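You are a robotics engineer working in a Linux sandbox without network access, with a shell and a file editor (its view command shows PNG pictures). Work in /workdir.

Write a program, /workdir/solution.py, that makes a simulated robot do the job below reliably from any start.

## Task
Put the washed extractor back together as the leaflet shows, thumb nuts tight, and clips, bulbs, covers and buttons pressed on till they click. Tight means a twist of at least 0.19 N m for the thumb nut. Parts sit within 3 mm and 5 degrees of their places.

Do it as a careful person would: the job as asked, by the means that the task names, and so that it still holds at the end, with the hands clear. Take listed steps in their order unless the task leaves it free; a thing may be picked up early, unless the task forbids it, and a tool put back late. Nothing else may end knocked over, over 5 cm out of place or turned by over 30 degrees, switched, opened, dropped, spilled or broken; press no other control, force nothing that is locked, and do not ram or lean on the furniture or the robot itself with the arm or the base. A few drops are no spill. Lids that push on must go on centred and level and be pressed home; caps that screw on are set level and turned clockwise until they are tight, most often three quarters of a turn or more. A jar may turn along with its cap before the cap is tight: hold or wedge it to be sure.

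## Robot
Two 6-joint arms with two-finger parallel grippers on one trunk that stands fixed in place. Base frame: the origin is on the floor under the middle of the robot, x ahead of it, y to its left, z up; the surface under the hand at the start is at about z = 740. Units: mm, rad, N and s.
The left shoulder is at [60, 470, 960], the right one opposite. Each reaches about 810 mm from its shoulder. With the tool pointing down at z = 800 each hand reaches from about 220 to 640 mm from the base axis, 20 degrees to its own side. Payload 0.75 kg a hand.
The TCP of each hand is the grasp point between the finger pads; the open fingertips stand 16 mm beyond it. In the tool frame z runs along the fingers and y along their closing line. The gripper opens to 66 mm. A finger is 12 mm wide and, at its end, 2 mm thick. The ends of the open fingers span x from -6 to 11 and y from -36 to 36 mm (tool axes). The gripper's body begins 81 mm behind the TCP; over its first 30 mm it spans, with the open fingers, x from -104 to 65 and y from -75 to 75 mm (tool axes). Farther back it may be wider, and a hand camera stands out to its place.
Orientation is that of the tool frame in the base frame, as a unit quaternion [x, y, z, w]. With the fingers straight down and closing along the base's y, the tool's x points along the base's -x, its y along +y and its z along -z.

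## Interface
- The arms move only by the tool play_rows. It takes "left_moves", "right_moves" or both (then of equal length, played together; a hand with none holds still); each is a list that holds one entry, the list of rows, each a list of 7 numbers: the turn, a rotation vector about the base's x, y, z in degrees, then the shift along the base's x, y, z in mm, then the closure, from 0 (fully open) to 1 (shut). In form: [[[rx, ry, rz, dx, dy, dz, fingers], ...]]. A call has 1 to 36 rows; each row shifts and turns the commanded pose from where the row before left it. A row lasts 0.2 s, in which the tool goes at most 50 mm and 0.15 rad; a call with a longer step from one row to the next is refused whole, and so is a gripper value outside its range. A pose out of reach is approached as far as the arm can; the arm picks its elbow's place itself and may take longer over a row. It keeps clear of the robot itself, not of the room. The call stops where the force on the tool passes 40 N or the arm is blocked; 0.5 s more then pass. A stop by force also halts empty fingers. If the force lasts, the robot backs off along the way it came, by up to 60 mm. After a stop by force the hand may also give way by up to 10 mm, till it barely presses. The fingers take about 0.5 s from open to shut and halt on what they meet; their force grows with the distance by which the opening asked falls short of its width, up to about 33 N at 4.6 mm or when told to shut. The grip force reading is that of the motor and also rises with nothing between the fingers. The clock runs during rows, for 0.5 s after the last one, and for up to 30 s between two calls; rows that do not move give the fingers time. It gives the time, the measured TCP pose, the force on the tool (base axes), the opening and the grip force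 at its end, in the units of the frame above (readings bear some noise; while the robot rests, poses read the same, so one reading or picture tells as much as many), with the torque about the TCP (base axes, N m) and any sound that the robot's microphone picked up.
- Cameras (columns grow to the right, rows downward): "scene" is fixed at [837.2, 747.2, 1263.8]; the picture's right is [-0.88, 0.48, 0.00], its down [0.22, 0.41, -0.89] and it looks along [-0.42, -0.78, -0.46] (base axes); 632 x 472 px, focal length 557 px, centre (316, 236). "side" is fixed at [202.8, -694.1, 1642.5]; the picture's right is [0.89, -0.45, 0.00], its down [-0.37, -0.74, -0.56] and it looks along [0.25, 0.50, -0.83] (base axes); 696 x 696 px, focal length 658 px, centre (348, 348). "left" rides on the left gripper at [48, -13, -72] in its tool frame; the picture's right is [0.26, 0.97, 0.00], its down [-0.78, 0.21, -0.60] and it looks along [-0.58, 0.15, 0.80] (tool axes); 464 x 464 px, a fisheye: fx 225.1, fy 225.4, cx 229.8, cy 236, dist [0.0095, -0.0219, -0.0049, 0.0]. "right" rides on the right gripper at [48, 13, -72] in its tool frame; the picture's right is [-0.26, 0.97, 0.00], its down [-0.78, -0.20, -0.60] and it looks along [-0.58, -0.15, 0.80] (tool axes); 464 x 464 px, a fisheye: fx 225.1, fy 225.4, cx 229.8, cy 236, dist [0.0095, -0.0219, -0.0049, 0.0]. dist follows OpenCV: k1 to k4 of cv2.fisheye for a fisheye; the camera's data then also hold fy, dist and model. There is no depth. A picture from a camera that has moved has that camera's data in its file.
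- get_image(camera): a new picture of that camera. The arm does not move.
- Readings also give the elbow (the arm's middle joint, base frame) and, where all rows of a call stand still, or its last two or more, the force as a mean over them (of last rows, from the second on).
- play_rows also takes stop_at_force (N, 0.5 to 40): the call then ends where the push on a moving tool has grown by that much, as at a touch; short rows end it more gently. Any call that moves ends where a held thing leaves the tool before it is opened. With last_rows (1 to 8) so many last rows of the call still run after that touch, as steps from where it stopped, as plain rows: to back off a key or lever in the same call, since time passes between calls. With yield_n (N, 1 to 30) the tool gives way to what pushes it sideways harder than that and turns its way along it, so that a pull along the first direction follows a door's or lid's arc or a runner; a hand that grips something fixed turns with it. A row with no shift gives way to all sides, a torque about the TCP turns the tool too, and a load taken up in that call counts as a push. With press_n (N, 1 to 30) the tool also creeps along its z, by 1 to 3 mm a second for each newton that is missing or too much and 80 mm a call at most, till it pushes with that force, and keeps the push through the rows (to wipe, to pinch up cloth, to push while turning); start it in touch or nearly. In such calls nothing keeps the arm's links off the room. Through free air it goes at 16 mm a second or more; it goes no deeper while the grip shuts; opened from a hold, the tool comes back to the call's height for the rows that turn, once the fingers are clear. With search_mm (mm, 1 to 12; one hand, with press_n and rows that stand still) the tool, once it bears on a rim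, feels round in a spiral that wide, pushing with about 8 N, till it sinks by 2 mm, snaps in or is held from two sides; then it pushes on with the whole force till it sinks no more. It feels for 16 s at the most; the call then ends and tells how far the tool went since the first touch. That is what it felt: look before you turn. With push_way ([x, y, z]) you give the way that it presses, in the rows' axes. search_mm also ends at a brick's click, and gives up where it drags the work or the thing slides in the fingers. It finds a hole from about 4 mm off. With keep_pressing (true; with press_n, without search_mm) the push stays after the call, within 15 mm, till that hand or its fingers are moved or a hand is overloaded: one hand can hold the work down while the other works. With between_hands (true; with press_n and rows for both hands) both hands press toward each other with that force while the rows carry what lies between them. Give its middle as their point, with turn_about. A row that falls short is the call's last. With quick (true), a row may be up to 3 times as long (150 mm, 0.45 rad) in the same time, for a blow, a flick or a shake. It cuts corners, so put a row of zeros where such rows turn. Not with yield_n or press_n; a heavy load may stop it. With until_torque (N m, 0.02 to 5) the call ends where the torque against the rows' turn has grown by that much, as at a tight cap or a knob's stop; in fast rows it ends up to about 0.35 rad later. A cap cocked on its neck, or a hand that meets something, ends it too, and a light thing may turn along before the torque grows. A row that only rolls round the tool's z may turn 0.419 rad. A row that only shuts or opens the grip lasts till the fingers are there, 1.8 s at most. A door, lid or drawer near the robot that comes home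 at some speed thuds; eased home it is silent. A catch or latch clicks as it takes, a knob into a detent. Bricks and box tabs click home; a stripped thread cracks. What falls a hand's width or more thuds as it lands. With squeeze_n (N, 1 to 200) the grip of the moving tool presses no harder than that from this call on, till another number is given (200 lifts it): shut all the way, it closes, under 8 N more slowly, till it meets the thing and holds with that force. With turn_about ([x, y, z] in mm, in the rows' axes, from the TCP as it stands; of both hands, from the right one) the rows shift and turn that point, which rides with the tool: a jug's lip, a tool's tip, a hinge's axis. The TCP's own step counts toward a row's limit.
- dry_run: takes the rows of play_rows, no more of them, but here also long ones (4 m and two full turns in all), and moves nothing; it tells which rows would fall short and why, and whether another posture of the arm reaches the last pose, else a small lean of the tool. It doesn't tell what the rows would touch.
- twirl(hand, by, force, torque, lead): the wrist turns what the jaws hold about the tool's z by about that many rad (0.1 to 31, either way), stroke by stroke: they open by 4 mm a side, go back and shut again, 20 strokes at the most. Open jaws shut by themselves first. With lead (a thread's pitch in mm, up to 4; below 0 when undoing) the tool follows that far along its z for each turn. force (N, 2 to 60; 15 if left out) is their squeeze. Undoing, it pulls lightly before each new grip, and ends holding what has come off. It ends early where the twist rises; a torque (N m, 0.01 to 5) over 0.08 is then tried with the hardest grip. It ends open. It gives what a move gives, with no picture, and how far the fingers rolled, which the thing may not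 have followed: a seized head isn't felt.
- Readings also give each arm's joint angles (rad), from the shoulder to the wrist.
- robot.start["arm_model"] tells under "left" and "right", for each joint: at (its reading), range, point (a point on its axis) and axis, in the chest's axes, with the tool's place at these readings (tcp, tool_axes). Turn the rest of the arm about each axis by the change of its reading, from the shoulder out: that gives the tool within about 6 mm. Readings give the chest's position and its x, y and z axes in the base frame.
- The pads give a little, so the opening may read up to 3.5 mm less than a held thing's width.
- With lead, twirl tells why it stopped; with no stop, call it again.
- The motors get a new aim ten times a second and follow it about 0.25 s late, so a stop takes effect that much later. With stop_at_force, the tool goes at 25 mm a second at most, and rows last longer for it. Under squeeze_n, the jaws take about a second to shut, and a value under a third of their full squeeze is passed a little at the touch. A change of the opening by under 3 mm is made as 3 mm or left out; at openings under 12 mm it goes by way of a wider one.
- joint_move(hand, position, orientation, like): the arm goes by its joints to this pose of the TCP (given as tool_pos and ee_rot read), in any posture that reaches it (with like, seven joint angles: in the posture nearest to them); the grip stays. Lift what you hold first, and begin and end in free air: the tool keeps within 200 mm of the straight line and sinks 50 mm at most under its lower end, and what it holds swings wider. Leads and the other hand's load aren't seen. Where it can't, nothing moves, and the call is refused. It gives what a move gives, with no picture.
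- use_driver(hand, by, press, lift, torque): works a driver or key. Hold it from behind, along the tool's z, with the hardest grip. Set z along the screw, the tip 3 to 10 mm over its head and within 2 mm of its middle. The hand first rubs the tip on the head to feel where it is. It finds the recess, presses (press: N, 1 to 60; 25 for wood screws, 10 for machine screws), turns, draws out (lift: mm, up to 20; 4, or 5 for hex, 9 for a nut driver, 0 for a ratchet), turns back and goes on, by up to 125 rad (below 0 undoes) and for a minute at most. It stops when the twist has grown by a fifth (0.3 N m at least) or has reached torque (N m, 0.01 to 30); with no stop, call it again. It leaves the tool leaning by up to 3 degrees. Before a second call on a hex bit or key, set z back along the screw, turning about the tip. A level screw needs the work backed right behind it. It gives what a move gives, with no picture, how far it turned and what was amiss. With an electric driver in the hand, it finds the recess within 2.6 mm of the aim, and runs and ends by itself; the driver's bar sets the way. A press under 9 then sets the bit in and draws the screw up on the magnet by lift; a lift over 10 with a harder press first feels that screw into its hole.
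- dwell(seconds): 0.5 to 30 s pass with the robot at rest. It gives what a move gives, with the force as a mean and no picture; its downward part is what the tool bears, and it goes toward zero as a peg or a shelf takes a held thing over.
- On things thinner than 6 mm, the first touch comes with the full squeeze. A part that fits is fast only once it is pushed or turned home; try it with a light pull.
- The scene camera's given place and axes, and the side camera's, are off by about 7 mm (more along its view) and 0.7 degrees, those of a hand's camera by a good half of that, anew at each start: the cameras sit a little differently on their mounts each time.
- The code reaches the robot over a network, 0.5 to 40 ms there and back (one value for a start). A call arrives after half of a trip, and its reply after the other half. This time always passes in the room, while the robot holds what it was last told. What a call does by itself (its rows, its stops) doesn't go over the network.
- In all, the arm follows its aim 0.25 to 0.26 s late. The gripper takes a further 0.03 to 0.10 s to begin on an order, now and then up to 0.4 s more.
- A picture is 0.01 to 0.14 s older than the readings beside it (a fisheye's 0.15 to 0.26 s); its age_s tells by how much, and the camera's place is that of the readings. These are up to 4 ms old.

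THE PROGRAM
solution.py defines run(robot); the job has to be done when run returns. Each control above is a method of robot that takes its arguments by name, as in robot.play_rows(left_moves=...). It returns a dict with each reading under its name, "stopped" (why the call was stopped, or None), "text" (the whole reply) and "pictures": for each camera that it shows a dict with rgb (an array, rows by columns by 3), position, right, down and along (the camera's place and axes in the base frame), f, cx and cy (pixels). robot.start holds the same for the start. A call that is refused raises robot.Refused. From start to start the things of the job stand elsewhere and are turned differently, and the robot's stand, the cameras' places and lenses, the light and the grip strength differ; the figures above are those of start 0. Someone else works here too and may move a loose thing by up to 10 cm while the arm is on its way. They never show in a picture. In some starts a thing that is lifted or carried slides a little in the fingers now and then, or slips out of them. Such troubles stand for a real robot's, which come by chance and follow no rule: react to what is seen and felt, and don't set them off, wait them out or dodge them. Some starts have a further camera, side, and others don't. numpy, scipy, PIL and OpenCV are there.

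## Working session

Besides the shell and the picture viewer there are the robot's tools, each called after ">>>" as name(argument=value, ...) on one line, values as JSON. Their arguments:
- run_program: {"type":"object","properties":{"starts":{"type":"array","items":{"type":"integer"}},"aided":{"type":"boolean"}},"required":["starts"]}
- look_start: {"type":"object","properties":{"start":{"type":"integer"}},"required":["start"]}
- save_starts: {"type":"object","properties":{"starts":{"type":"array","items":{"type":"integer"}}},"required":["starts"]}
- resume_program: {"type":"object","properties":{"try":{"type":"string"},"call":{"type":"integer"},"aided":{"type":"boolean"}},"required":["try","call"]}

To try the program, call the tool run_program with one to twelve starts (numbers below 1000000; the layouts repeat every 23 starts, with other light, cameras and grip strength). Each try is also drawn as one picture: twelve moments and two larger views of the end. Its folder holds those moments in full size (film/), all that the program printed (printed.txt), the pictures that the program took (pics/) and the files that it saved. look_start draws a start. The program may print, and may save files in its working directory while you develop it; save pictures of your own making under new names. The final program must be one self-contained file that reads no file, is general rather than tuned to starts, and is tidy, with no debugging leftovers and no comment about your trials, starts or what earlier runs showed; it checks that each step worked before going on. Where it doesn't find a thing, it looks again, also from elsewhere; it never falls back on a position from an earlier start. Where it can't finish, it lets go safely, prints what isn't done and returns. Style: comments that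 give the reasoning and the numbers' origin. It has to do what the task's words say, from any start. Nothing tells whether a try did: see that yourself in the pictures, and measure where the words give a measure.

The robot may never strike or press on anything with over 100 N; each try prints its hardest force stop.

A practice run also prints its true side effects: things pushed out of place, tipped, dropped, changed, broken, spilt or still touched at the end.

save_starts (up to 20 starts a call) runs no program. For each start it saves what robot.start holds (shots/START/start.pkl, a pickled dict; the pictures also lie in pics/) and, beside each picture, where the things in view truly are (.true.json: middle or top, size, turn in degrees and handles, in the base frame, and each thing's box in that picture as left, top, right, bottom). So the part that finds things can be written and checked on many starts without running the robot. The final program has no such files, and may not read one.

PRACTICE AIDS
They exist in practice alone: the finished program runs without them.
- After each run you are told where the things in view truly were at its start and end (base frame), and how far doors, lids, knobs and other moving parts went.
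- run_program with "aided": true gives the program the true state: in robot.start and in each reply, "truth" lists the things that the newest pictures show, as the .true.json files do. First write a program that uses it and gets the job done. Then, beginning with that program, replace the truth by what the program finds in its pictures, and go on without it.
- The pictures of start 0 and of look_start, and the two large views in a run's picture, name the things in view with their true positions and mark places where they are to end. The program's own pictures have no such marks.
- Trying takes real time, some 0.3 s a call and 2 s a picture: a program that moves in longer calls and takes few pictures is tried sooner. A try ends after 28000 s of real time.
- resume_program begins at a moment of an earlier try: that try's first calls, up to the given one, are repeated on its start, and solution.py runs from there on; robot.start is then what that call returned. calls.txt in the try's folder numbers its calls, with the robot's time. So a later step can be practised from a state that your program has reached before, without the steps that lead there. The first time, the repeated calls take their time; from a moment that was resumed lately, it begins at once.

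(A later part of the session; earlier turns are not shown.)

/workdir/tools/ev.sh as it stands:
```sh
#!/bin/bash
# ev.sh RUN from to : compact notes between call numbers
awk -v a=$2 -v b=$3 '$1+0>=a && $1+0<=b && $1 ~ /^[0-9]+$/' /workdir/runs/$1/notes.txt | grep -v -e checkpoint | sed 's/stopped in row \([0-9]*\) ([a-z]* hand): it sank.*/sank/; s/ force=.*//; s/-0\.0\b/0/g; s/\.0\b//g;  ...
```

```bash
cd /workdir && cat src/80_carry.py
```

```text
# ----------------------------------------------------------------------------------------------
# Handling one part
# ----------------------------------------------------------------------------------------------

class Setback(Exception):
    """Something didn't work out; the hands are empty and the step can be planned anew."""


class GiveUp(Exception):
    """The job can't be finished."""


class Carry:
    """One move of a part: picked up, brought along, and set down or put into its seat."""

    def __init__(self, job, part, move):
        self.job, self.scene, self.part, self.kind = job, job.scene, part, part.kind
        self.move, self.arm, self.seat = move, move.arm, move.seat
        self.body = job.scene.body  # as this arm sees it, which makes up for the errors of its readings
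        self.hold = None  # the part's pose in the tool frame
        self.bias = np.zeros(3)  # added to the aim after the part has caught on one side of its seat
        self.pushed = False  # whether it has been pushed against something

    # ---- taking

    def find(self, span):
        """Look for the loose part within so many mm of where it was last seen, then round about."""
        part, picture, things = self.part, self.arm.look(), self.scene.things(self.part)
        turns = [a + b for a in range(-20, 21, 10) for b in (0, 180)] if is_lying(part.pose) else range(-10, 11, 5)
        seen = fit_resting(picture, self.kind, part.pose, things, span, turns, leeway=3)
        if seen.merit < 0.6:
            others = [p for p in self.scene.loose if p is not part and p.kind is self.kind]
            near = [s for s in detect(picture, [self.kind], part.middle, 160, things) if s.merit > 0.45 and not any(overlap(s, p) for p in others)]
            seen = max([seen, *near], key=lambda s: s.merit)
        before, now = part.pose, aligned(self.kind, seen.pose, part.pose)
        note(self.arm, picture, "find", (self.kind, seen.pose), merit=seen.merit, moved=gap(before, now))
        if seen.merit < 0.35:
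            self.arm.failed.append(self.move.pick.tool)
            self.job.lose(part, part.middle, "isn't where it was")
        part.pose = now
        if norm(gap(before, now) * [1, 1, 1, 60, 60, 60]) > 14:
            raise Setback(f"the {self.kind.name} has moved")

    def pick(self):
        arm, part, grip = self.arm, self.part, self.move.pick
        aim, away = inverse(part.pose) @ grip.tool, way_up(part.pose)
        arm.preset(grip.opening)
        self.job.travel(arm, raised(grip.tool, 75))
        self.find(12)
        arm.line(shifted(part.pose @ aim, 28 * away))
        arm.settle(shifted(part.pose @ aim, 28 * away), PAD, 3.0, 1)
        self.find(6)
        self.close_on(part.pose @ aim)
        self.taken_at = arm.pose
        arm.line(raised(arm.pose, 26))
        self.check_hold()

    def take_in_place(self, z):
        """Grip the part where it stands in its seat, at this height."""
        arm, grip = self.arm, self.move.pick
        arm.preset(grip.opening)
        self.job.travel(arm, raised(grip.tool, 35))
        self.inspect(z)
        tool = self.body @ self.seat.at(z) @ inverse(self.move.goal) @ grip.tool
        arm.steer(raised(tool, 15), PAD)
        self.close_on(tool, self.body @ self.seat.at(z))

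    def close_on(self, tool, T=None):
        """Grip the part, which is at T or where it was last seen."""
        arm, grip = self.arm, self.move.pick
        arm.steer(tool, PAD)
        arm.settle(tool, PAD, 1.0, 3)
        straightened = turned(self.part.pose if T is None else T, rot_z(grip.askew), apply(tool, PAD))
        self.hold = inverse(tool) @ straightened
        self.hold[[0, 2], 3] = (inverse(arm.pose) @ straightened)[[0, 2], 3]  # the pads centre it along y
        missed = norm(apply(tool, PAD) - apply(arm.pose, PAD))
        if missed < 5:
            if abs(grip.askew) > 20 * DEG:
                arm.shut(6)  # a hard squeeze would shoot it out before it has turned
            arm.shut()
        note(arm, None, "grip", off=gap(tool, arm.pose), missed=missed, width=arm.width, want=grip.width)
        if missed >= 5 or not -5 < arm.width - grip.width < 2 + 12 * abs(grip.askew):  # the pads give by up to 3.5 mm
            arm.failed.append(grip.tool)
            self.let_go(grip.opening)
            raise Setback(f"no good grip on the {self.kind.name}")

    def check_hold(self):
        if self.arm.width < 0.5 * self.move.pick.width:
            self.job.lose(self.part, apply(self.arm.pose, PAD), "slipped out")

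    def let_go(self, opening):
        self.arm.open(opening)
        self.arm.line(raised(self.arm.pose, 35))

    # ---- carrying

    def bring(self, tool):
        self.job.travel(self.arm, tool, apply(self.hold, self.kind.rims[::3, :3]), self.part)
        self.check_hold()

    def look(self, at_body=True):
        """The part's pose in the fingers and the body's, from one picture; gives the angle by
        which the part has pivoted since the last look."""
        picture, before = self.arm.look(), self.hold
        fit = fit_held(picture, self.kind, picture.tool @ before, apply(picture.tool, PAD), self.body, self.pushed)
        self.hold = inverse(picture.tool) @ fit.pose
        turn = to_rotvec(self.hold[:3, :3] @ before[:3, :3].T)
        note(self.arm, picture, "sight", (self.kind, fit.pose), held=fit.support, slid=np.r_[apply(self.hold @ inverse(before), PAD) - PAD, turn], w=self.arm.width)
        if at_body:
            self.see_body(picture, fit.pose)
        return abs(turn[1])

    def see_body(self, picture, T):
        """Take the body's pose from a picture in which the part is at T."""
        seen = self.job.see_body(picture, [(self.kind.solids, T)] + self.scene.covers(self.part))
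        self.body = self.body if seen is None else seen

    def allows(self, tool):
        """Whether the hand can get to a pose that differs from the planned one."""
        points = hand_cloud(round(self.move.pick.width))[0]
        return self.arm.kin.spare(tool) >= 0 and self.scene.obstacles(self.part).room(apply(tool, points), -1) >= 0

    def set_down(self, planned, goal, opening):
        """Leave the part at a resting place; level, if the hand can lean as that needs."""
        arm, middle = self.arm, (0, 0, self.kind.height / 2)
        self.bring(raised(planned, 30))
        self.look(at_body=False)
        tool = aligned(self.kind, goal, planned @ self.hold) @ inverse(self.hold)
        if not self.allows(tool):
            tool = shifted(planned, apply(goal, middle) - apply(planned @ self.hold, middle))
            tool = raised(tool, apply(goal, self.kind.rims[:, :3])[:, 2].min() - apply(tool @ self.hold, self.kind.rims[:, :3])[:, 2].min())
        arm.steer(raised(tool, 8), PAD)
        arm.settle(raised(tool, 8), PAD, 2.0, 1)
        for _ in range(2):  # a little too low, so that the part doesn't drop when the fingers open
            arm.steer(raised(tool, -2), PAD)
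        note(arm, None, "rest", off=gap(tool, arm.pose), lean=np.degrees(gap(planned, tool)[3:]))
        self.check_hold()
        self.part.pose = shifted(goal, (apply(arm.pose @ self.hold, middle) - apply(goal, middle)) * [1, 1, 0])
        self.let_go(opening)

    # ---- fitting

    def tool_at(self, z):
        seat = shifted(self.body @ self.seat.at(z), self.bias)
        return aligned(self.kind, seat, self.move.place.tool @ self.hold) @ inverse(self.hold)

    def offset(self):
        """The foot's offset from the seat's axis and its height over the top face, by the readings."""
        return (inverse(self.body @ self.seat.at(0)) @ self.arm.pose @ self.hold)[:3, 3]

    def aim(self, z, within=None, tries=0):
        if self.arm.steer(self.tool_at(z), self.hold[:3, 3], rest=2):
            self.arm.settle(self.tool_at(z), self.hold[:3, 3], within, tries)
        self.check_hold()

    def lower(self, depth):
        """Go down step by step, steering, till the part is at a depth or stops; tells which."""
        z, stalls = self.offset()[2], 0
        while z > depth + 1.5 and stalls < 2:  # once, it may just be the shoulder that sticks
            before, aim = z, max(z - (10 if z < self.seat.mouth - 11 else 5), depth - 1.5)
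            self.aim(aim)
            z = self.offset()[2]
            note(self.arm, None, "lower", at=self.offset())
            stalls += before - z < min(2.5, 0.5 * (before - aim))
        return z < depth + self.seat.slop

    def caught(self):
        """Whether the part has caught on one side of its seat. The hand doesn't feel that, as the
        part pivots in the fingers. The next aim is then nearer to the other side."""
        wide = self.kind.radius > 25
        if not (wide or self.pushed) or self.look() < (2.5 if wide else 12) * DEG:
            return False
        away = (self.arm.pose @ self.hold)[:3, 2] * [1, 1, 0]
        self.bias = self.bias + 1.5 * wide * away / (norm(away) + 1e-9)
        return True

    def offer(self, insist):
        """From over the seat, put the part in; tells whether it went in. Unless told to insist,
        a part that stands on the very mouth isn't pushed."""
        arm, seat = self.arm, self.seat
        depth = seat.rest + self.move.place.lift
        self.aim(seat.mouth + 3, 0.8, 5)
        note(arm, None, "offered", at=self.offset(), bias=self.bias)
        self.lower(max(depth, seat.mouth - 5))
        if self.caught() or (self.offset()[2] > seat.mouth - 1.5 and not insist):
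            return False
        if self.kind in (NUT, COVER) or not self.lower(depth):  # these two go in by so little that a catch doesn't show
            self.pushed |= self.offset()[2] > seat.mouth - 3
            arm.feel(3)
            self.check_hold()
            note(arm, None, "searched", at=self.offset())
            if self.offset()[2] < seat.mouth - 3:
                self.lower(depth)
        if self.clicked:
            return True
        if self.caught():
            return False
        if not self.is_in(depth) and self.offset()[2] < seat.mouth - 3:  # it may merely have slid in the fingers
            self.look()
        return self.is_in(depth)

    def is_in(self, depth):
        off = self.offset()
        return self.seat.depth - 4 < off[2] < depth + self.seat.slop and norm(off[:2]) < 4.5

    def draw_out(self):
        """Lift the part for another try; tells whether it came. A nut that has taken the thread
        doesn't, and more than some 15 mm of pull would drag the body along."""
        arm, low = self.arm, self.offset()[2]
        if self.kind is NUT and low < self.seat.mouth - 3:
            arm.line(raised(arm.pose, 15), rest=3)
            if self.offset()[2] < low + 2:
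                arm.line(raised(arm.pose, -10))
                return False
        arm.line(raised(arm.pose, self.seat.mouth + 30 - self.offset()[2]))
        return True

    def insert(self):
        """Tells whether the part went into its seat."""
        arm, seat = self.arm, self.seat
        self.bring(self.tool_at(seat.mouth + 30))
        arm.sounds, deepest = "", seat.rest + self.move.place.lift
        for attempt in range(3 if self.kind is NUT else 5):  # a nut works loose in the fingers
            if attempt and not self.draw_out():
                return True
            self.look()
            if self.allows(self.tool_at(deepest)):
                self.aim(seat.mouth + 12, 2.0, 3)
                if self.kind is CHARCOAL:  # so near the well, too little of it can be told from the rim
                    self.see_body(arm.look(), arm.pose @ self.hold)
                else:
                    self.look()
            if not self.allows(self.tool_at(deepest)):
                break
            if self.offer(insist=attempt > 0):
                return True
        arm.failed.append(self.move.place.tool)
        return False

    @property
    def clicked(self):
        return self.arm.sounds.rfind("snap") > self.arm.sounds.rfind("pop")

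    def press_home(self):
        """Push fits take up to 30 N; the joints' friction eats a few. A part that bears on a rim
        doesn't yield to force, so it is eased round before the hardest push."""
        for force in (20, 27, 33):
            if force > 30 and not self.clicked:
                self.arm.relax()
                self.arm.feel(3)
            if not self.clicked:
                self.arm.press(force)
                note(self.arm, None, "pressed", by=force, at=self.offset(), F=self.arm.force, w=self.arm.width)
        self.arm.relax()
        note(self.arm, None, "relaxed", at=self.offset(), F=self.arm.force)

    def inspect(self, z):
        """See the part in its seat, at about this height; gives the height seen, or None if the
        part doesn't sit there."""
        picture, kind, seat = self.arm.look(), self.kind, self.seat
        self.see_body(picture, self.body @ seat.at(z))
        guess, things = self.body @ seat.at(z), [(BODY, self.body)] + self.scene.covers(self.part)
        play = 2.5 if kind.period else 1
        fit = Fit(picture, guess, kind.edges(picture, things, kind not in PALE), (6, 4, 3, 2), guess, [play, play, 4, 0.01, 0.01, 0.02], doubt=0.3)
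        askew = kind is GUARD and abs(guard_spin(picture, guess, things)) > 6 * DEG  # its ears then lie beside the studs
        height = (inverse(self.body) @ fit.pose)[2, 3]
        note(self.arm, picture, "inspect", (kind, fit.pose), self.body, at=gap(guess, fit.pose)[:3], want=float(z), sup=fit.support, n=fit.count, truth=guess)
        return height if fit.support > 0.4 and not askew else None


class Screwing(Carry):
    """Turning a thumb nut down, stroke by stroke. Its thread has a pitch of 1 mm and six turns;
    it is tight some 15 degrees after it has come down. The fingers then slip on it at about
    0.35 N m, so a stroke too many does no harm."""
    FIRM = 0.27  # N m; the joints' friction alone reads up to 0.22

    def __init__(self, job, nut, sweep, seat, z):
        super().__init__(job, nut, Move(sweep.arm, Grip(0, None, 0), Grip(0, None, 0), None, seat))
        self.sweep, self.z, self.heading, self.turned = sweep, z, sweep.high, 0.0
        self.hold = inverse(raised(grasp(NUT, 0, sweep.tilt), 2))  # the fingertips stay clear of the guard's ears

    def tool(self, heading, lift=0.0):
        return pose(rot_z(heading * DEG), apply(self.body, (*self.seat.place, self.z + lift))) @ inverse(self.hold)

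    def turn_to(self, heading, lift, push=0):
        path = [self.tool(h, lift) for h in np.linspace(self.heading, heading, int(abs(heading - self.heading) / 8) + 2)[1:]]
        self.arm.follow(path, forces=[-push * UP] * len(path) if push else None)
        self.heading = heading

    def twist(self):
        """The torque on the hand about the nut's axis, N m."""
        arm = self.arm
        lever = (arm.pose[:3, 3] - apply(self.body, (*self.seat.place, 0))) / 1000
        return arm.reply[arm.name + "_wrist_torque"][2] + np.cross(lever, arm.force)[2]

    def stroke(self, high, low, lift):
        """Go back to one heading, so many mm over the nut, and turn it clockwise to another. Gives
        the twist that is left at the end, or None if the fingers didn't have the nut."""
        arm, twist = self.arm, None
        self.turn_to(high, lift)
        if not lift and norm(self.offset() - self.z * UP) > 12:  # a fingertip may have caught in the guard
            lift = 30
            arm.line(raised(arm.pose, lift))
        seen = self.inspect(self.z)
        if seen is not None:
            self.z = np.clip(0.7 * self.z + 0.3 * seen, self.seat.depth, self.seat.rest)
        if lift:
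            arm.steer(self.tool(high, 14), PAD)
        arm.settle(self.tool(high), PAD, 0.8, 3)
        arm.settle(self.tool(high), PAD, 2.0, 4)
        before = self.offset() - self.z * UP
        if norm(before[:2]) < 3.5 and abs(before[2]) < 4:
            arm.shut()
            if seen is None and arm.width < NUT.radius:
                self.let_go(Sweep.OPENING)
                self.job.lose(self.part, apply(arm.pose, PAD), "has come off its stud")
            if self.holds_nut:
                loose = self.turned < 0.3  # the hand strays by up to 5 mm, enough to lift a loose nut off its stud
                self.z = max(self.seat.depth, self.z - (high - low) / 360)
                self.turn_to(low, -1, push=4 * loose)
                twist = self.twist() if self.holds_nut else None
                if loose:
                    note(arm, None, "pushed", after=self.offset() - self.z * UP, F=arm.force)
                    arm.relax()
            note(arm, None, "stroke", by=high - low, z=float(self.z), before=before, after=self.offset(), twist=twist, F=arm.force, w=arm.width)
            arm.open(Sweep.OPENING, 2)
        note(arm, None, "free" if twist is not None else "MISS", twist=self.twist(), before=before)
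        return twist

    @property
    def holds_nut(self):
        return abs(self.arm.width - 2 * NUT.radius) < 4

    def tighten(self):
        """Tells whether the nut ended down and tight. Strokes are short near the end, where the
        hand would otherwise roll off the nut."""
        sweep, turns = self.sweep, self.z - self.seat.depth
        self.arm.preset(Sweep.OPENING)
        self.job.travel(self.arm, self.tool(sweep.high, 30))
        middle, lift, firm, misses = (sweep.high + sweep.low) / 2, 30, 0, 0.0
        while firm < 3 and self.turned < turns + 1.5 and misses < 4:
            half = min(sweep.high - middle, max(22.5, 180 * (turns - 0.4 - self.turned)))
            twist = self.stroke(middle + half, middle - half, lift)
            lift, misses = (30, misses + 1) if twist is None else (0, max(0, misses - 0.5))
            if twist is not None:
                self.turned += half / 180
                firm += self.turned > turns - 0.4 and twist > self.FIRM
        self.let_go(Sweep.OPENING)
        note(self.arm, None, "TIGHT", turned=float(self.turned), firm=firm, misses=misses, z=float(self.z))
        if misses < 4 and self.z < self.seat.depth + 1.5:
            return True
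        self.arm.failed.append(self.tool(middle))
        return False


class Pulling(Carry):
    """Sliding the body over the table by the knob of its guard."""

    def slide(self, shift):
        """The arm is too soft to follow a line under load, so the force that it takes is fed
        forward, and corrected by how far each step gets."""
        arm, way, force = self.arm, shift / norm(shift), 12.0
        self.take_in_place(self.seat.depth)
        start, width = arm.pose, arm.width
        for _ in range(int(norm(shift) / 2) + 10):
            gone = (arm.pose[:3, 3] - start[:3, 3]) @ way
            if gone > norm(shift) - 3 or arm.width < width - 2 or arm.pose[2, 3] > start[2, 3] + 5:
                break  # there, or the fingers are coming off the knob
            ahead = shifted(start, (gone + 20) * way)
            target = shifted(ahead, 0.7 * (arm.pose[:3, 3] - ahead[:3, 3]) * [1, 1, 0])
            arm.drive([arm.kin.solve(target)], 0, [force * way])
            step = (arm.pose[:3, 3] - start[:3, 3]) @ way - gone
            note(arm, None, "pull", force=force, step=step, off=arm.pose[:3, 3] - start[:3, 3], turn=np.degrees(gap(start, arm.pose)[3:]), F=arm.force, w=arm.width)
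            force = np.clip(force + 0.4 * (5 - step), 0, 30)
        arm.relax()
        self.scene.body = shifted(self.body, gone * way)
        if gone < norm(shift) - 10:
            arm.failed.append(start)
        self.let_go(self.move.pick.opening)
        self.job.find_body(arm)
```

```bash
cd /workdir && cat src/90_job.py src/75_steps.py
```

```text
# ----------------------------------------------------------------------------------------------
# The job
# ----------------------------------------------------------------------------------------------

CRUISE = TABLE + BODY_HEIGHT + 62  # over the lamp covers, with room for the arm's sag
WORK_WIDTH = 560  # to either side; the trays end about there, and a wall stands 160 mm farther out
NO_LOAD = np.zeros((0, 3))


def route(arm, goal, points, obstacles):
    """Up, across over everything and down again; nearer to the shoulder if the leaflet is in the way."""
    def lifted(T, back=0):
        T = shifted(T, -back * toward(arm.kin.bearing(T[:3, 3])))
        return arm.within_reach(raised(T, max(0, CRUISE - apply(T, points)[:, 2].min())), 2)

    def upright(T):
        return lifted(pose(tool_axes(heading_of(T), 0), arm.kin.shoulder + arm.kin.wrist(T) - arm.kin.hand * UP))

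    best, start = None, arm.pose
    for straighten, back in itertools.product((False, True), (0, 50, 110, 180)):
        ends = [lifted(start, back), lifted(goal, back)]
        stops = [lifted(start), ends[0], *map(upright, ends[:2 * straighten]), ends[1], lifted(goal)]
        across = [lifted(T) for A, B in zip(stops, stops[1:]) if norm(gap(A, B)) > 0.01 for T in arm.kin.swing(A, B)]
        flaws = sum((arm.kin.solve(T)[4] < 10 * DEG) + (obstacles.room(apply(T, points), 12) < 0) for T in across)
        if best is None or flaws < best[0]:
            best = flaws, arm.kin.straight(start, stops[0], 35) + across + arm.kin.straight(stops[-1], goal, 35)
        if not flaws:
            break
    return best[1]


class Job:
    def __init__(self, robot):
        self.robot, self.scene = robot, None
        self.arms = [Arm(robot, name) for name in ("left", "right")]
        self.to_do = [list(seats) for seats in STEPS]
        self.home = None  # where the body stood at first
        self.search_from = None  # where to begin looking for a part that has gone missing

    # ---- moving about

    def go(self, arm, goal, load=NO_LOAD, skip=None):
        points = np.vstack([hand_cloud(max(round(arm.width), 30))[0], load])
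        for _ in range(3):
            arrived = arm.follow(route(arm, arm.within_reach(goal, 0), points, self.scene.obstacles(skip)))
            if "robot's body" in arm.reply["text"]:  # the arm keeps clear of the trunk by itself, and won't rise so near it
                arm.line(shifted(arm.pose, (30, 0, 10)))
            elif arrived or (skip and arm.dropped):
                return

    def stand_clear(self, arms):
        for arm in arms:
            if not arm.parked:
                self.go(arm, arm.parking)

    def travel(self, arm, goal, load=NO_LOAD, skip=None):
        """Only one arm is over the work at a time."""
        self.stand_clear(other for other in self.arms if other is not arm)
        self.go(arm, goal, load, skip)

    # ---- looking

    def look_round(self):
        body = locate_body(self.arms, self.robot)
        if body is None:
            raise GiveUp("the extractor isn't to be seen")
        pictures, body = survey(self.arms, body)
        leaflet = find_leaflet(pictures, body)
        things = [(BODY, body), (LEAFLET, leaflet)]
        parts = pool([s for picture in pictures for s in look_at_all(picture, COUNTS, things)], COUNTS)
        self.scene = Scene(body, leaflet, Ground(pictures, things + [(p.kind.solids, p.pose) for p in parts]), parts)
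        self.home = self.search_from = body[:3, 3]

    def see_body(self, picture, things):
        """The body's pose in a picture, or None. It may have been pushed along, so the scene follows."""
        scene = self.scene
        fit = fit_body(picture, scene.body, [3] * 3 + [0.4 * DEG] * 3, (7, 4, 3, 2, 2), things)
        for guesses in (lambda: [scene.body], lambda: [pose(T[:3, :3], [*T[:2, 3], scene.body[2, 3]]) for T in body_guesses(picture)]):
            if fit.support < 0.55:
                wide = search_body(picture, guesses(), things)
                fit = wide if wide.support > max(0.55, fit.support + 0.15) and wide.count > 0.5 * fit.count else fit
        off = gap(scene.body, fit.pose) * [1, 1, 0, 0, 0, 1]
        note(None, None, "body", sup=fit.support, n=fit.count, off=gap(scene.body, fit.pose))
        if fit.support < 0.5 or fit.count < 20:
            return None
        scene.body = scene.body @ small(off * (1 if norm(off) > 6 else 0.5))  # a few mm may be this arm's own error
        return fit.pose

    def look_down(self, spot, arm=None):
        """A picture from over a spot, by the nearer arm unless one is named."""
        spot = spot.clip((280, -WORK_WIDTH, 0), (np.inf, WORK_WIDTH, np.inf))
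        arm = arm or self.nearer_arm(spot)
        arm.preset(FULL_OPENING)
        bearing, tilt = arm.kin.bearing(spot), np.interp(norm((spot - arm.kin.shoulder)[:2]), (500, 700), (0, 25)) * DEG
        views, obstacles = [arm.within_reach(pose(tool_axes(bearing, tilt), spot - back * toward(bearing))) for back in range(0, 160, 15)], self.scene.obstacles()
        self.travel(arm, next((T for T in views if obstacles.room(apply(T, hand_cloud(FULL_OPENING)[0]), 12) >= 0), views[0]))
        return arm.look()

    def nearer_arm(self, spot):
        return min(self.arms, key=lambda arm: norm(spot - arm.kin.shoulder))

    def find_body(self, first):
        """After a slide: look at the body from well over it, with one arm and if need be the other."""
        for arm, height in itertools.product(sorted(self.arms, key=lambda arm: arm is not first), (100, 170)):
            picture = self.look_down(self.scene.body[:3, 3] + [-30, 0, height], arm)
            if any(self.see_body(picture, self.scene.covers()) is not None for _ in range(2)):
                note(arm, picture, "found", None, self.scene.body)
                return
        raise GiveUp("the extractor isn't to be seen")

    def lose(self, part, place, how):
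        self.scene.loose.remove(part)
        self.search_from = place
        raise Setback(f"the {part.kind.name} {how}")

    def search(self):
        """Look for missing parts from spot to spot, first where one was lost."""
        scene, examined = self.scene, []
        centre, self.search_from = self.home if self.search_from is None else self.search_from, None
        spots = sorted(level_grid((330, -WORK_WIDTH), (640, WORK_WIDTH + 1), TABLE + 160, 140).reshape(-1, 3), key=lambda p: norm((p - centre)[:2]))
        for spot in [np.array([*centre[:2], TABLE + 160])] + spots:
            if not scene.missing():
                return
            picture = self.look_down(spot)
            found = pool(look_at_all(picture, scene.missing(), scene.things()), scene.missing(), scene.loose)
            note(None, picture, "search", found and (found[0].kind, found[0].pose), found=[(s.kind.name, s.pose[:3, 3].round().tolist(), round(float(s.merit), 2)) for s in found])
            scene.loose += [s for s in found if s.merit > 0.8]
            for kind in scene.missing():
                if kind is not COVER:  # its colour is that of the body, the table and the leaflet
                    self.examine(kind, picture, examined)
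            scene.loose += pool(found, scene.missing(), scene.loose)

    def examine(self, kind, picture, examined):
        """Look from both sides at the blots of a picture that may be a fallen part of this kind;
        twice at most at each, and at a dozen in all."""
        scene, relief = self.scene, Relief(self.scene)
        first = Traces(picture, kind, scene, relief)
        for place in first.blots(kind)[:3]:
            earlier = [norm(place - p) < 25 for k, p in examined if k is kind]
            if kind in scene.missing() and sum(earlier) < 2 and len(earlier) < 12 and abs(place[1]) < WORK_WIDTH + 80:
                examined.append((kind, place))
                arm = self.nearer_arm(place)
                out = toward(arm.kin.bearing(place))
                over = np.array([*place[:2], max(place[2] + 75, TABLE + 125)]) + 15 * out
                pictures = [self.look_down(over + side * np.cross(UP, out), arm) for side in (45, -45)]
                part = fallen_part(kind, pictures, [first] + [Traces(p, kind, scene, relief) for p in pictures], scene, relief, place)
                scene.loose += [part] if part else []

    # ---- working

    def advance(self, seats):
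        """One move toward filling these seats."""
        scene, kind = self.scene, seats[0].kind
        if self.search_from is not None or kind in scene.missing():
            self.search()
        for part, seat in itertools.product(scene.loose, seats):
            home = scene.body @ seat.at(seat.depth)
            if part.kind is kind and seat.rest == seat.depth and coincide(home, aligned(kind, part.pose, home)):  # it has fallen into place
                return self.tick_off(part, seat)
        chosen = choose(scene, self.arms, seats)
        if cost_of(chosen and chosen[1]) > 150 and self.pull_nearer():
            return
        if cost_of(chosen and chosen[1]) > 200:
            chosen = make_room(scene, self.arms, seats, cost_of(chosen and chosen[1])) or chosen
        if not chosen:
            if kind not in scene.missing() and self.push_back():  # the pulled body may be what hems the part in
                return
            raise GiveUp(f"no {kind.name} is in sight and in reach")
        self.carry_out(*chosen)

    def carry_out(self, part, move):
        note(move.arm, None, "MOVE", (part.kind, None), at=part.pose[:3, 3], tilts=np.array([tilt_of(move.pick.tool), tilt_of(move.place.tool)]), cost=move.cost, to="seat" if move.seat else move.goal[:3, 3])
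        carry = Carry(self, part, move)
        carry.pick()
        if not move.seat:
            return carry.set_down(move.place.tool, move.goal, move.place.opening)
        if not carry.insert():
            carry.set_down(carry.taken_at, part.pose, move.pick.opening)
            raise Setback(f"the {part.kind.name} doesn't go in")
        self.make_fast(carry)
        self.tick_off(part, move.seat)

    def tick_off(self, part, seat):
        self.scene.loose.remove(part)
        self.scene.fitted.append(seat.filled())
        next(seats for seats in self.to_do if seat in seats).remove(seat)

    def make_fast(self, carry):
        """Press home or tighten a part that is in its seat. One that doesn't get fast is taken
        again, and put in anew unless it merely has to be pressed from a better side."""
        part, seat, clicks = carry.part, carry.seat, carry.kind in CLICKING
        for attempt in range(6):
            if attempt == 3 and clicks:
                self.take_out(part, seat)
            if attempt:
                carry = self.take_again(part, seat)
                if attempt > clicks:
                    carry.arm.failed.append(carry.move.pick.tool)
                    if not carry.insert():
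                        carry.lower(seat.rest)
            if clicks:
                carry.press_home()
            carry.let_go(carry.move.place.opening)
            height = carry.inspect(seat.rest)
            part.pose = self.scene.body @ seat.at(seat.rest)
            sits = carry.clicked if clicks else height is not None and height < seat.rest + 9
            if sits and (part.kind is not NUT or self.screw_down(part, seat)):
                return
        raise GiveUp(f"the {part.kind.name} doesn't get fast")

    def take_again(self, part, seat):
        move = grip_in_place(self.scene, self.arms, part.kind, seat)
        if not move:
            raise GiveUp(f"the {part.kind.name} can't be taken again")
        note(move.arm, None, "AGAIN", tilt=tilt_of(move.pick.tool))
        carry = Carry(self, part, move)
        carry.arm.sounds = ""
        carry.take_in_place(seat.rest)
        return carry

    def take_out(self, part, seat):
        """Parts that look alike needn't fit alike. If the twin seat is still empty, put the part
        on the table, to be tried there."""
        twins = [twin for seats in self.to_do if seat in seats for twin in seats if twin is not seat]
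        aside = twins and Planner(self.scene, self.arms, part, twins[0]).relayed([(BODY, self.scene.body)])
        if aside:
            note(aside.arm, None, "OUT", to=aside.goal[:3, 3], tilts=np.array([tilt_of(aside.pick.tool), tilt_of(aside.place.tool)]))
            carry = Carry(self, part, Move(aside.arm, aside.pick, aside.pick, part.pose, seat))
            carry.take_in_place(seat.rest)
            carry.draw_out()
            carry.set_down(aside.place.tool, aside.goal, aside.place.opening)
            part.misfit = seat
            raise Setback(f"the {part.kind.name} doesn't click in this seat")

    def screw_down(self, nut, seat):
        """Tighten a nut; tells whether it has taken the thread."""
        z = seat.rest
        for _ in range(3):
            sweep = best_sweep(self.scene, self.arms, nut, seat)
            if not sweep:
                break
            note(sweep.arm, None, "SWEEP", tilt=sweep.tilt, by=sweep.high - sweep.low, cost=sweep.cost)
            screwing = Screwing(self, nut, sweep, seat, z)
            if screwing.tighten():
                return True
            if screwing.turned > 3 and screwing.z > seat.rest - 1.5:
                return False
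            z = screwing.z
        raise GiveUp("a thumb nut doesn't get tight")

    def slide_body(self, shift):
        """Put aside what stands in the body's way and slide it along; tells whether that could be done."""
        scene = self.scene
        if not grip_in_place(scene, self.arms, GUARD, GUARD_SEAT, shift):
            return False
        for part in in_lane(scene.loose, scene.body, shift):
            aside = put_aside(scene, self.arms, part, [(BODY, T) for T in lane(scene.body, 1.15 * shift)])
            if not aside:
                return False
            self.carry_out(part, aside)
        note(None, None, "SLIDE", shift=shift)
        guard = next(part for part in scene.fitted if part.kind is GUARD)
        Pulling(self, guard, grip_in_place(scene, self.arms, GUARD, GUARD_SEAT, shift)).slide(shift)
        note(None, None, "slid", off=scene.body[:3, 3] - self.home, yaw=yaw_of(scene.body) / DEG)
        return True

    def pull_nearer(self):
        """Once a nut holds the guard, the body can be pulled by its knob; tells whether it was."""
        if sum(part.kind is NUT for part in self.scene.fitted) < 2:
            return False
        shift = way_to_pull(self.scene, self.arms, self.to_do)
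        return shift is not None and self.slide_body(shift)

    def push_back(self):
        """Slide the body to where it stood; tells whether it was slid. It may end 50 mm from
        there, and half of that is left as a margin."""
        way = (self.home - self.scene.body[:3, 3]) * [1, 1, 0]
        return norm(way) > 25 and self.slide_body(way * (1 - 6 / norm(way)))

    def tidy_up(self):
        for _ in range(5):
            try:
                if not self.push_back():
                    break
            except Setback as reason:
                print("trying again:", reason)
        if norm(self.home - self.scene.body[:3, 3]) > 45:
            raise GiveUp("the extractor isn't back in its place")

    def fill(self, seats):
        for _ in range(8 + 4 * len(seats)):
            try:
                self.advance(seats)
            except Setback as reason:
                print("trying again:", reason)
                note(None, None, "SETBACK", why=reason)
            if not seats:
                return
        raise GiveUp(f"too many setbacks with the {seats[0].kind.name}")


def run(robot):
    job = Job(robot)
    try:
        job.look_round()
        for seats in job.to_do:
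            job.fill(seats)
        job.tidy_up()
        print("the extractor is together")
    except GiveUp as reason:
        print(f"stopped: {reason}; not done:", ", ".join(seat.kind.name for seats in job.to_do for seat in seats))
    if job.scene:
        job.stand_clear(job.arms)
# ----------------------------------------------------------------------------------------------
# The leaflet's steps
# ----------------------------------------------------------------------------------------------

class Seat:
    """Where a part belongs in the body's frame, and the heights of its foot: it meets what guides
    it at `mouth`, its own weight takes it down to `rest`, and it ends at `depth`. A part that is
    well guided may be let go higher by one of the `lifts`."""

    def __init__(self, kind, place, mouth, rest, depth=None, lifts=(0,)):
        self.kind, self.place, self.mouth, self.rest, self.lifts = kind, np.array(place), mouth, rest, lifts
        self.depth = rest if depth is None else depth
        self.slop = max(2.5, 0.25 * (mouth - rest))  # from so much higher it can only drop home

    def at(self, z):
        return pose(p=(*self.place, z))

    def filled(self):
        return Sighting(self.kind, self.at(self.depth), 1.0)


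GUARD_SEAT = Seat(GUARD, FAN, 14, 0)
STEPS = [[Seat(IMPELLER, FAN, 0, -36, lifts=(0, 8, 16))],
         [Seat(NUT, FAN, -6, -12.5, -18.5)],
         [GUARD_SEAT],
         [Seat(NUT, stud, 14, 9, 3) for stud in STUDS],
         [Seat(CHARCOAL, well, 0, -32.5, lifts=(0, 10, 20)) for well in WELLS],
         [Seat(GREASE, well, 0, -7) for well in WELLS],
         [Seat(CLIP, peg, 11, 1, 0) for peg in PEGS],
         [Seat(BULB, socket, 9, 1, 0) for socket in SOCKETS],
         [Seat(COVER, socket, 6, 1, 0) for socket in SOCKETS],
         [Seat(CUP, POCKET, 0, -18)],
         *([Seat(BUTTONS[colour], disc, 11, 1, 0)] for colour, disc in DISCS.items())]
CLICKING = (CLIP, BULB, COVER, *BUTTONS.values())
```

```bash
cd /workdir && bash tools/ev.sh 028_start168 1290 1340 | cut -c1-230; python3 /tmp/cov4.py 028_start168 1200 bulb | cut -c1-200 | tail -20; cat /tmp/raw.py /tmp/cov4.py; cat dev/presses.py | head -40
```

```text
1292 r grip off=[0.2 0 -1.3 0.3 0.6 0.1] missed=1.16 width=41.60 want=43
1296 r sight lamp cover held=0.83 slid=[-0.4 0 1 -0.2 0.8 0.1] w=41.60
1296 - body sup=0.99 n=193 off=[0.4 0.3 0.1 -0.1 0 -0.2]
1299 r sight lamp cover held=0.86 slid=[-0.4 -0.2 0.5 0.4 -0.4 -0.2] w=41.60
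1299 - body sup=0.96 n=179 off=[0.2 0.1 0.6 -0.1 -0.1 -0.1]
1304 r offered at=[-0.5 -0.4 9.2] bias=[0 0 0]
1305 lower[-0.2 1.5 5][-0.3 0.7 0.9]
1307 > the right: [-1.9, 0, -0.3]
1308 r searched at=[-1.8 0.1 -1.9]
1309 > heard: snap
1309 r pressed by=20 at=[-1.7 0.9 -3.5] F=[10.4 -1 27.1] w=41.60
1310 r relaxed at=[-1.5 0.9 -3.2] F=[11.5 -0.5 5.4]
1311 > heard: pop
1312 > heard: pop
1314 - body sup=0.94 n=187 off=[0.2 0.2 0.8 0 0 0]
1314 r inspect lamp cover at=[-0.3 -0.1 -3.1] want=1.00 sup=0.23 n=78 true=
1314 r AGAIN tilt=0.00
1317 - body sup=0.96 n=256 off=[0.1 0 0.3 -0.1 0 0]
1317 r inspect lamp cover at=[-0.6 -1 2.7] want=1.00 sup=0.29 n=151 true=[425,-39,814] y92 t13
1320 r grip off=[0.7 -0.5 2.6 1.1 -0.1 -0.1] missed=0.96 width=41.60 want=43
1321 r pressed by=20 at=[1.7 -0.3 -2] F=[-2 -1 22.3] w=41.20
1322 r pressed by=27 at=[1.6 -0.6 -2.3] F=[-6.8 -6.9 28.1] w=41.20
1324 > the right: [-4.2, -3.3, -4.3]
1326 > heard: snap
1326 r pressed by=33 at=[3.6 -4.1 -8.6] F=[-0.4 2 34.7] w=40.60
1327 r relaxed at=[3.9 -4.3 -8.1] F=[-0.2 1.9 0]
1331 - body sup=0.97 n=237 off=[-0.2 0.4 0.6 -0.1 0 0.1]
1331 r inspect lamp cover at=[-0.2 -0.2 -3.7] want=1.00 sup=0.87 n=122 true=[423,-50,810] y90 t0
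1331 l MOVE grease cup at=[517.8 324.5 739.7] tilts=[0.1 0] cost=112.08 to=[300 -30 740]
1335 l find grease cup merit=1.00 moved=[-1.2 0.3 -0.7 0 -0.1 0]
1338 l find grease cup merit=0.97 moved=[-0.2 -0.3 0.1 -0.1 0 0.1]
1209 16 [(12, [727, 276, 773], 90), (15, [413, -345, 807], 0)]
1210 16 [(12, [379, -10, 870], 6), (15, [413, -345, 807], 0)]
1211 16 [(12, [354, -48, 785], 1), (15, [413, -345, 807], 0)]
1214 16 [(12, [354, -45, 760], 2), (15, [413, -345, 807], 0)]
1215 16 [(12, [356, -48, 762], 1), (15, [413, -345, 807], 0)]
1216 16 [(12, [357, -48, 755], 1), (15, [413, -345, 807], 0)]
1234 16 [(12, [356, -51, 778], 0), (15, [413, -345, 807], 0)]
1235 16 [(12, [421, -51, 848], 1), (15, [413, -345, 807], 0)]
1238 16 [(12, [422, -51, 829], 1), (15, [413, -345, 807], 0)]
1241 16 [(12, [423, -50, 819], 1), (15, [413, -345, 807], 0)]
1245 16 [(12, [423, -50, 808], 1), (15, [413, -345, 807], 0)]
1246 ['heard: snap']
1276 ['heard: snap']
1309 ['heard: snap']
1311 ['heard: pop']
1312 ['heard: pop']
1326 ['heard: snap']
1422 ['heard: snap']
1469 ['heard: snap']
1502 ['heard: snap']
import sys; sys.path.insert(0,'/workdir/dev')
from presses import *
run,a,b,side=sys.argv[1],int(sys.argv[2]),int(sys.argv[3]),sys.argv[4]
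L=calls(run)
for i in range(a,b+1):
    n,kw,r=L[i]
    rows=kw.get(side+'_moves'); opt={k:v for k,v in kw.items() if not k.endswith('_moves')}
    tot=np.sum(rows[0],0)[:6].round(1) if rows else ''
    ex=[l for l in r.get('text','').split('\n') if l and not l.startswith(('time_s','left_','right_','chest','left joints','right joints','left elbow','right elbow'))]
    print(i,n,len(rows[0]) if rows else '',tot,opt,'|',r.get(side+'_tool_pos'),r.get(side+'_wrist_force'),r.get(side+'_width'),' '.join(ex)[:200])
    if n=='get_image' and r.get('truth'):
        print('    ',[(t['name'],t['centre'],t.get('turn')) for t in r['truth'] if any(w in t['name'] for w in sys.argv[5:])])
import sys; sys.path.insert(0,'/workdir/dev')
from presses import *
L=calls(sys.argv[1]); last=None
for i,(n,kw,r) in enumerate(L):
    if i<int(sys.argv[2]): continue
    if 'heard' in r.get('text',''): print(i,[l for l in r['text'].split('\n') if 'heard' in l])
    t=r.get('truth')
    if t:
        c=[(k,[round(v) for v in x['centre']],x.get('tilt')) for k,x in enumerate(t) if sys.argv[3] in x['name']]
        key=[tuple(np.round(np.array(x[1])/12)) for x in c]
        if c and key!=last: print(i,len(t),c); last=key
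import sys; sys.path.insert(0,'/workdir/dev')
from harness import *
from rec import load
def calls(run):
    f=open(f'/workdir/runs/{run}/log.pkl','rb'); o=[]
    while True:
        try: n,kw,r,_=pickle.load(f); r.pop('pictures',None) if n!='start' else 0; o.append((n,kw,r))
        except EOFError: return o
def arms_of(run):
    n=min(int(os.path.basename(f)[:-4]) for f in glob.glob(f'/workdir/runs/{run}/ck/*.pkl')); return {a.name[0]:a for a in restore(run,n).arms}
if __name__=='__main__':
  rows=[]
  for run in sorted(glob.glob(f'/workdir/runs/{sys.argv[1]}_*')):
    run=os.path.basename(run); L=calls(run); A=arms_of(run); first=None
    for l in open(f'/workdir/runs/{run}/notes.txt'):
        if ' pressed ' in l:
            n=int(l.split()[0]); a=A[l.split()[2]]; by=int(l.split('by=')[1].split()[0])
            if first is None: first=n-1
            a.read(L[first][2]); T0=a.pose; q0=a.q; F0=a.force; a.read(L[n][2]); T1=a.pose
            R=rot_z(a.kin.bearing(T0[:3,3])); d=R.T@(apply(T1,PAD)-apply(T0,PAD)); load=a.kin.jacobian(q0+a.offsets,apply(T0,PAD))[:3].T@(-by*UP)/STIFFNESS
            rows.append((round(abs(tilt_of(T0))),f"{run[9:]} {n} t{tilt_of(T0):.0f} r{norm((T0[:3,3]-a.kin.shoulder)[:2]):.0f} q5={q0[4]/DEG:.0f} by{by} d={fmt(d)} F0={fmt(R.T@F0)} F={fmt(R.T@a.force)} dq={fmt((a.q-q0)[[1,2,4]]/DEG)} cmd={fmt(load[[1,2,4]]/DEG)}"))
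        elif 'relaxed' in l: first=None
  rows.sort(key=lambda r:-r[0]); print('\n'.join(r[1] for r in rows[:int(sys.argv[2])])); print('\n'.join(r[1] for r in rows[-40::8]))
```

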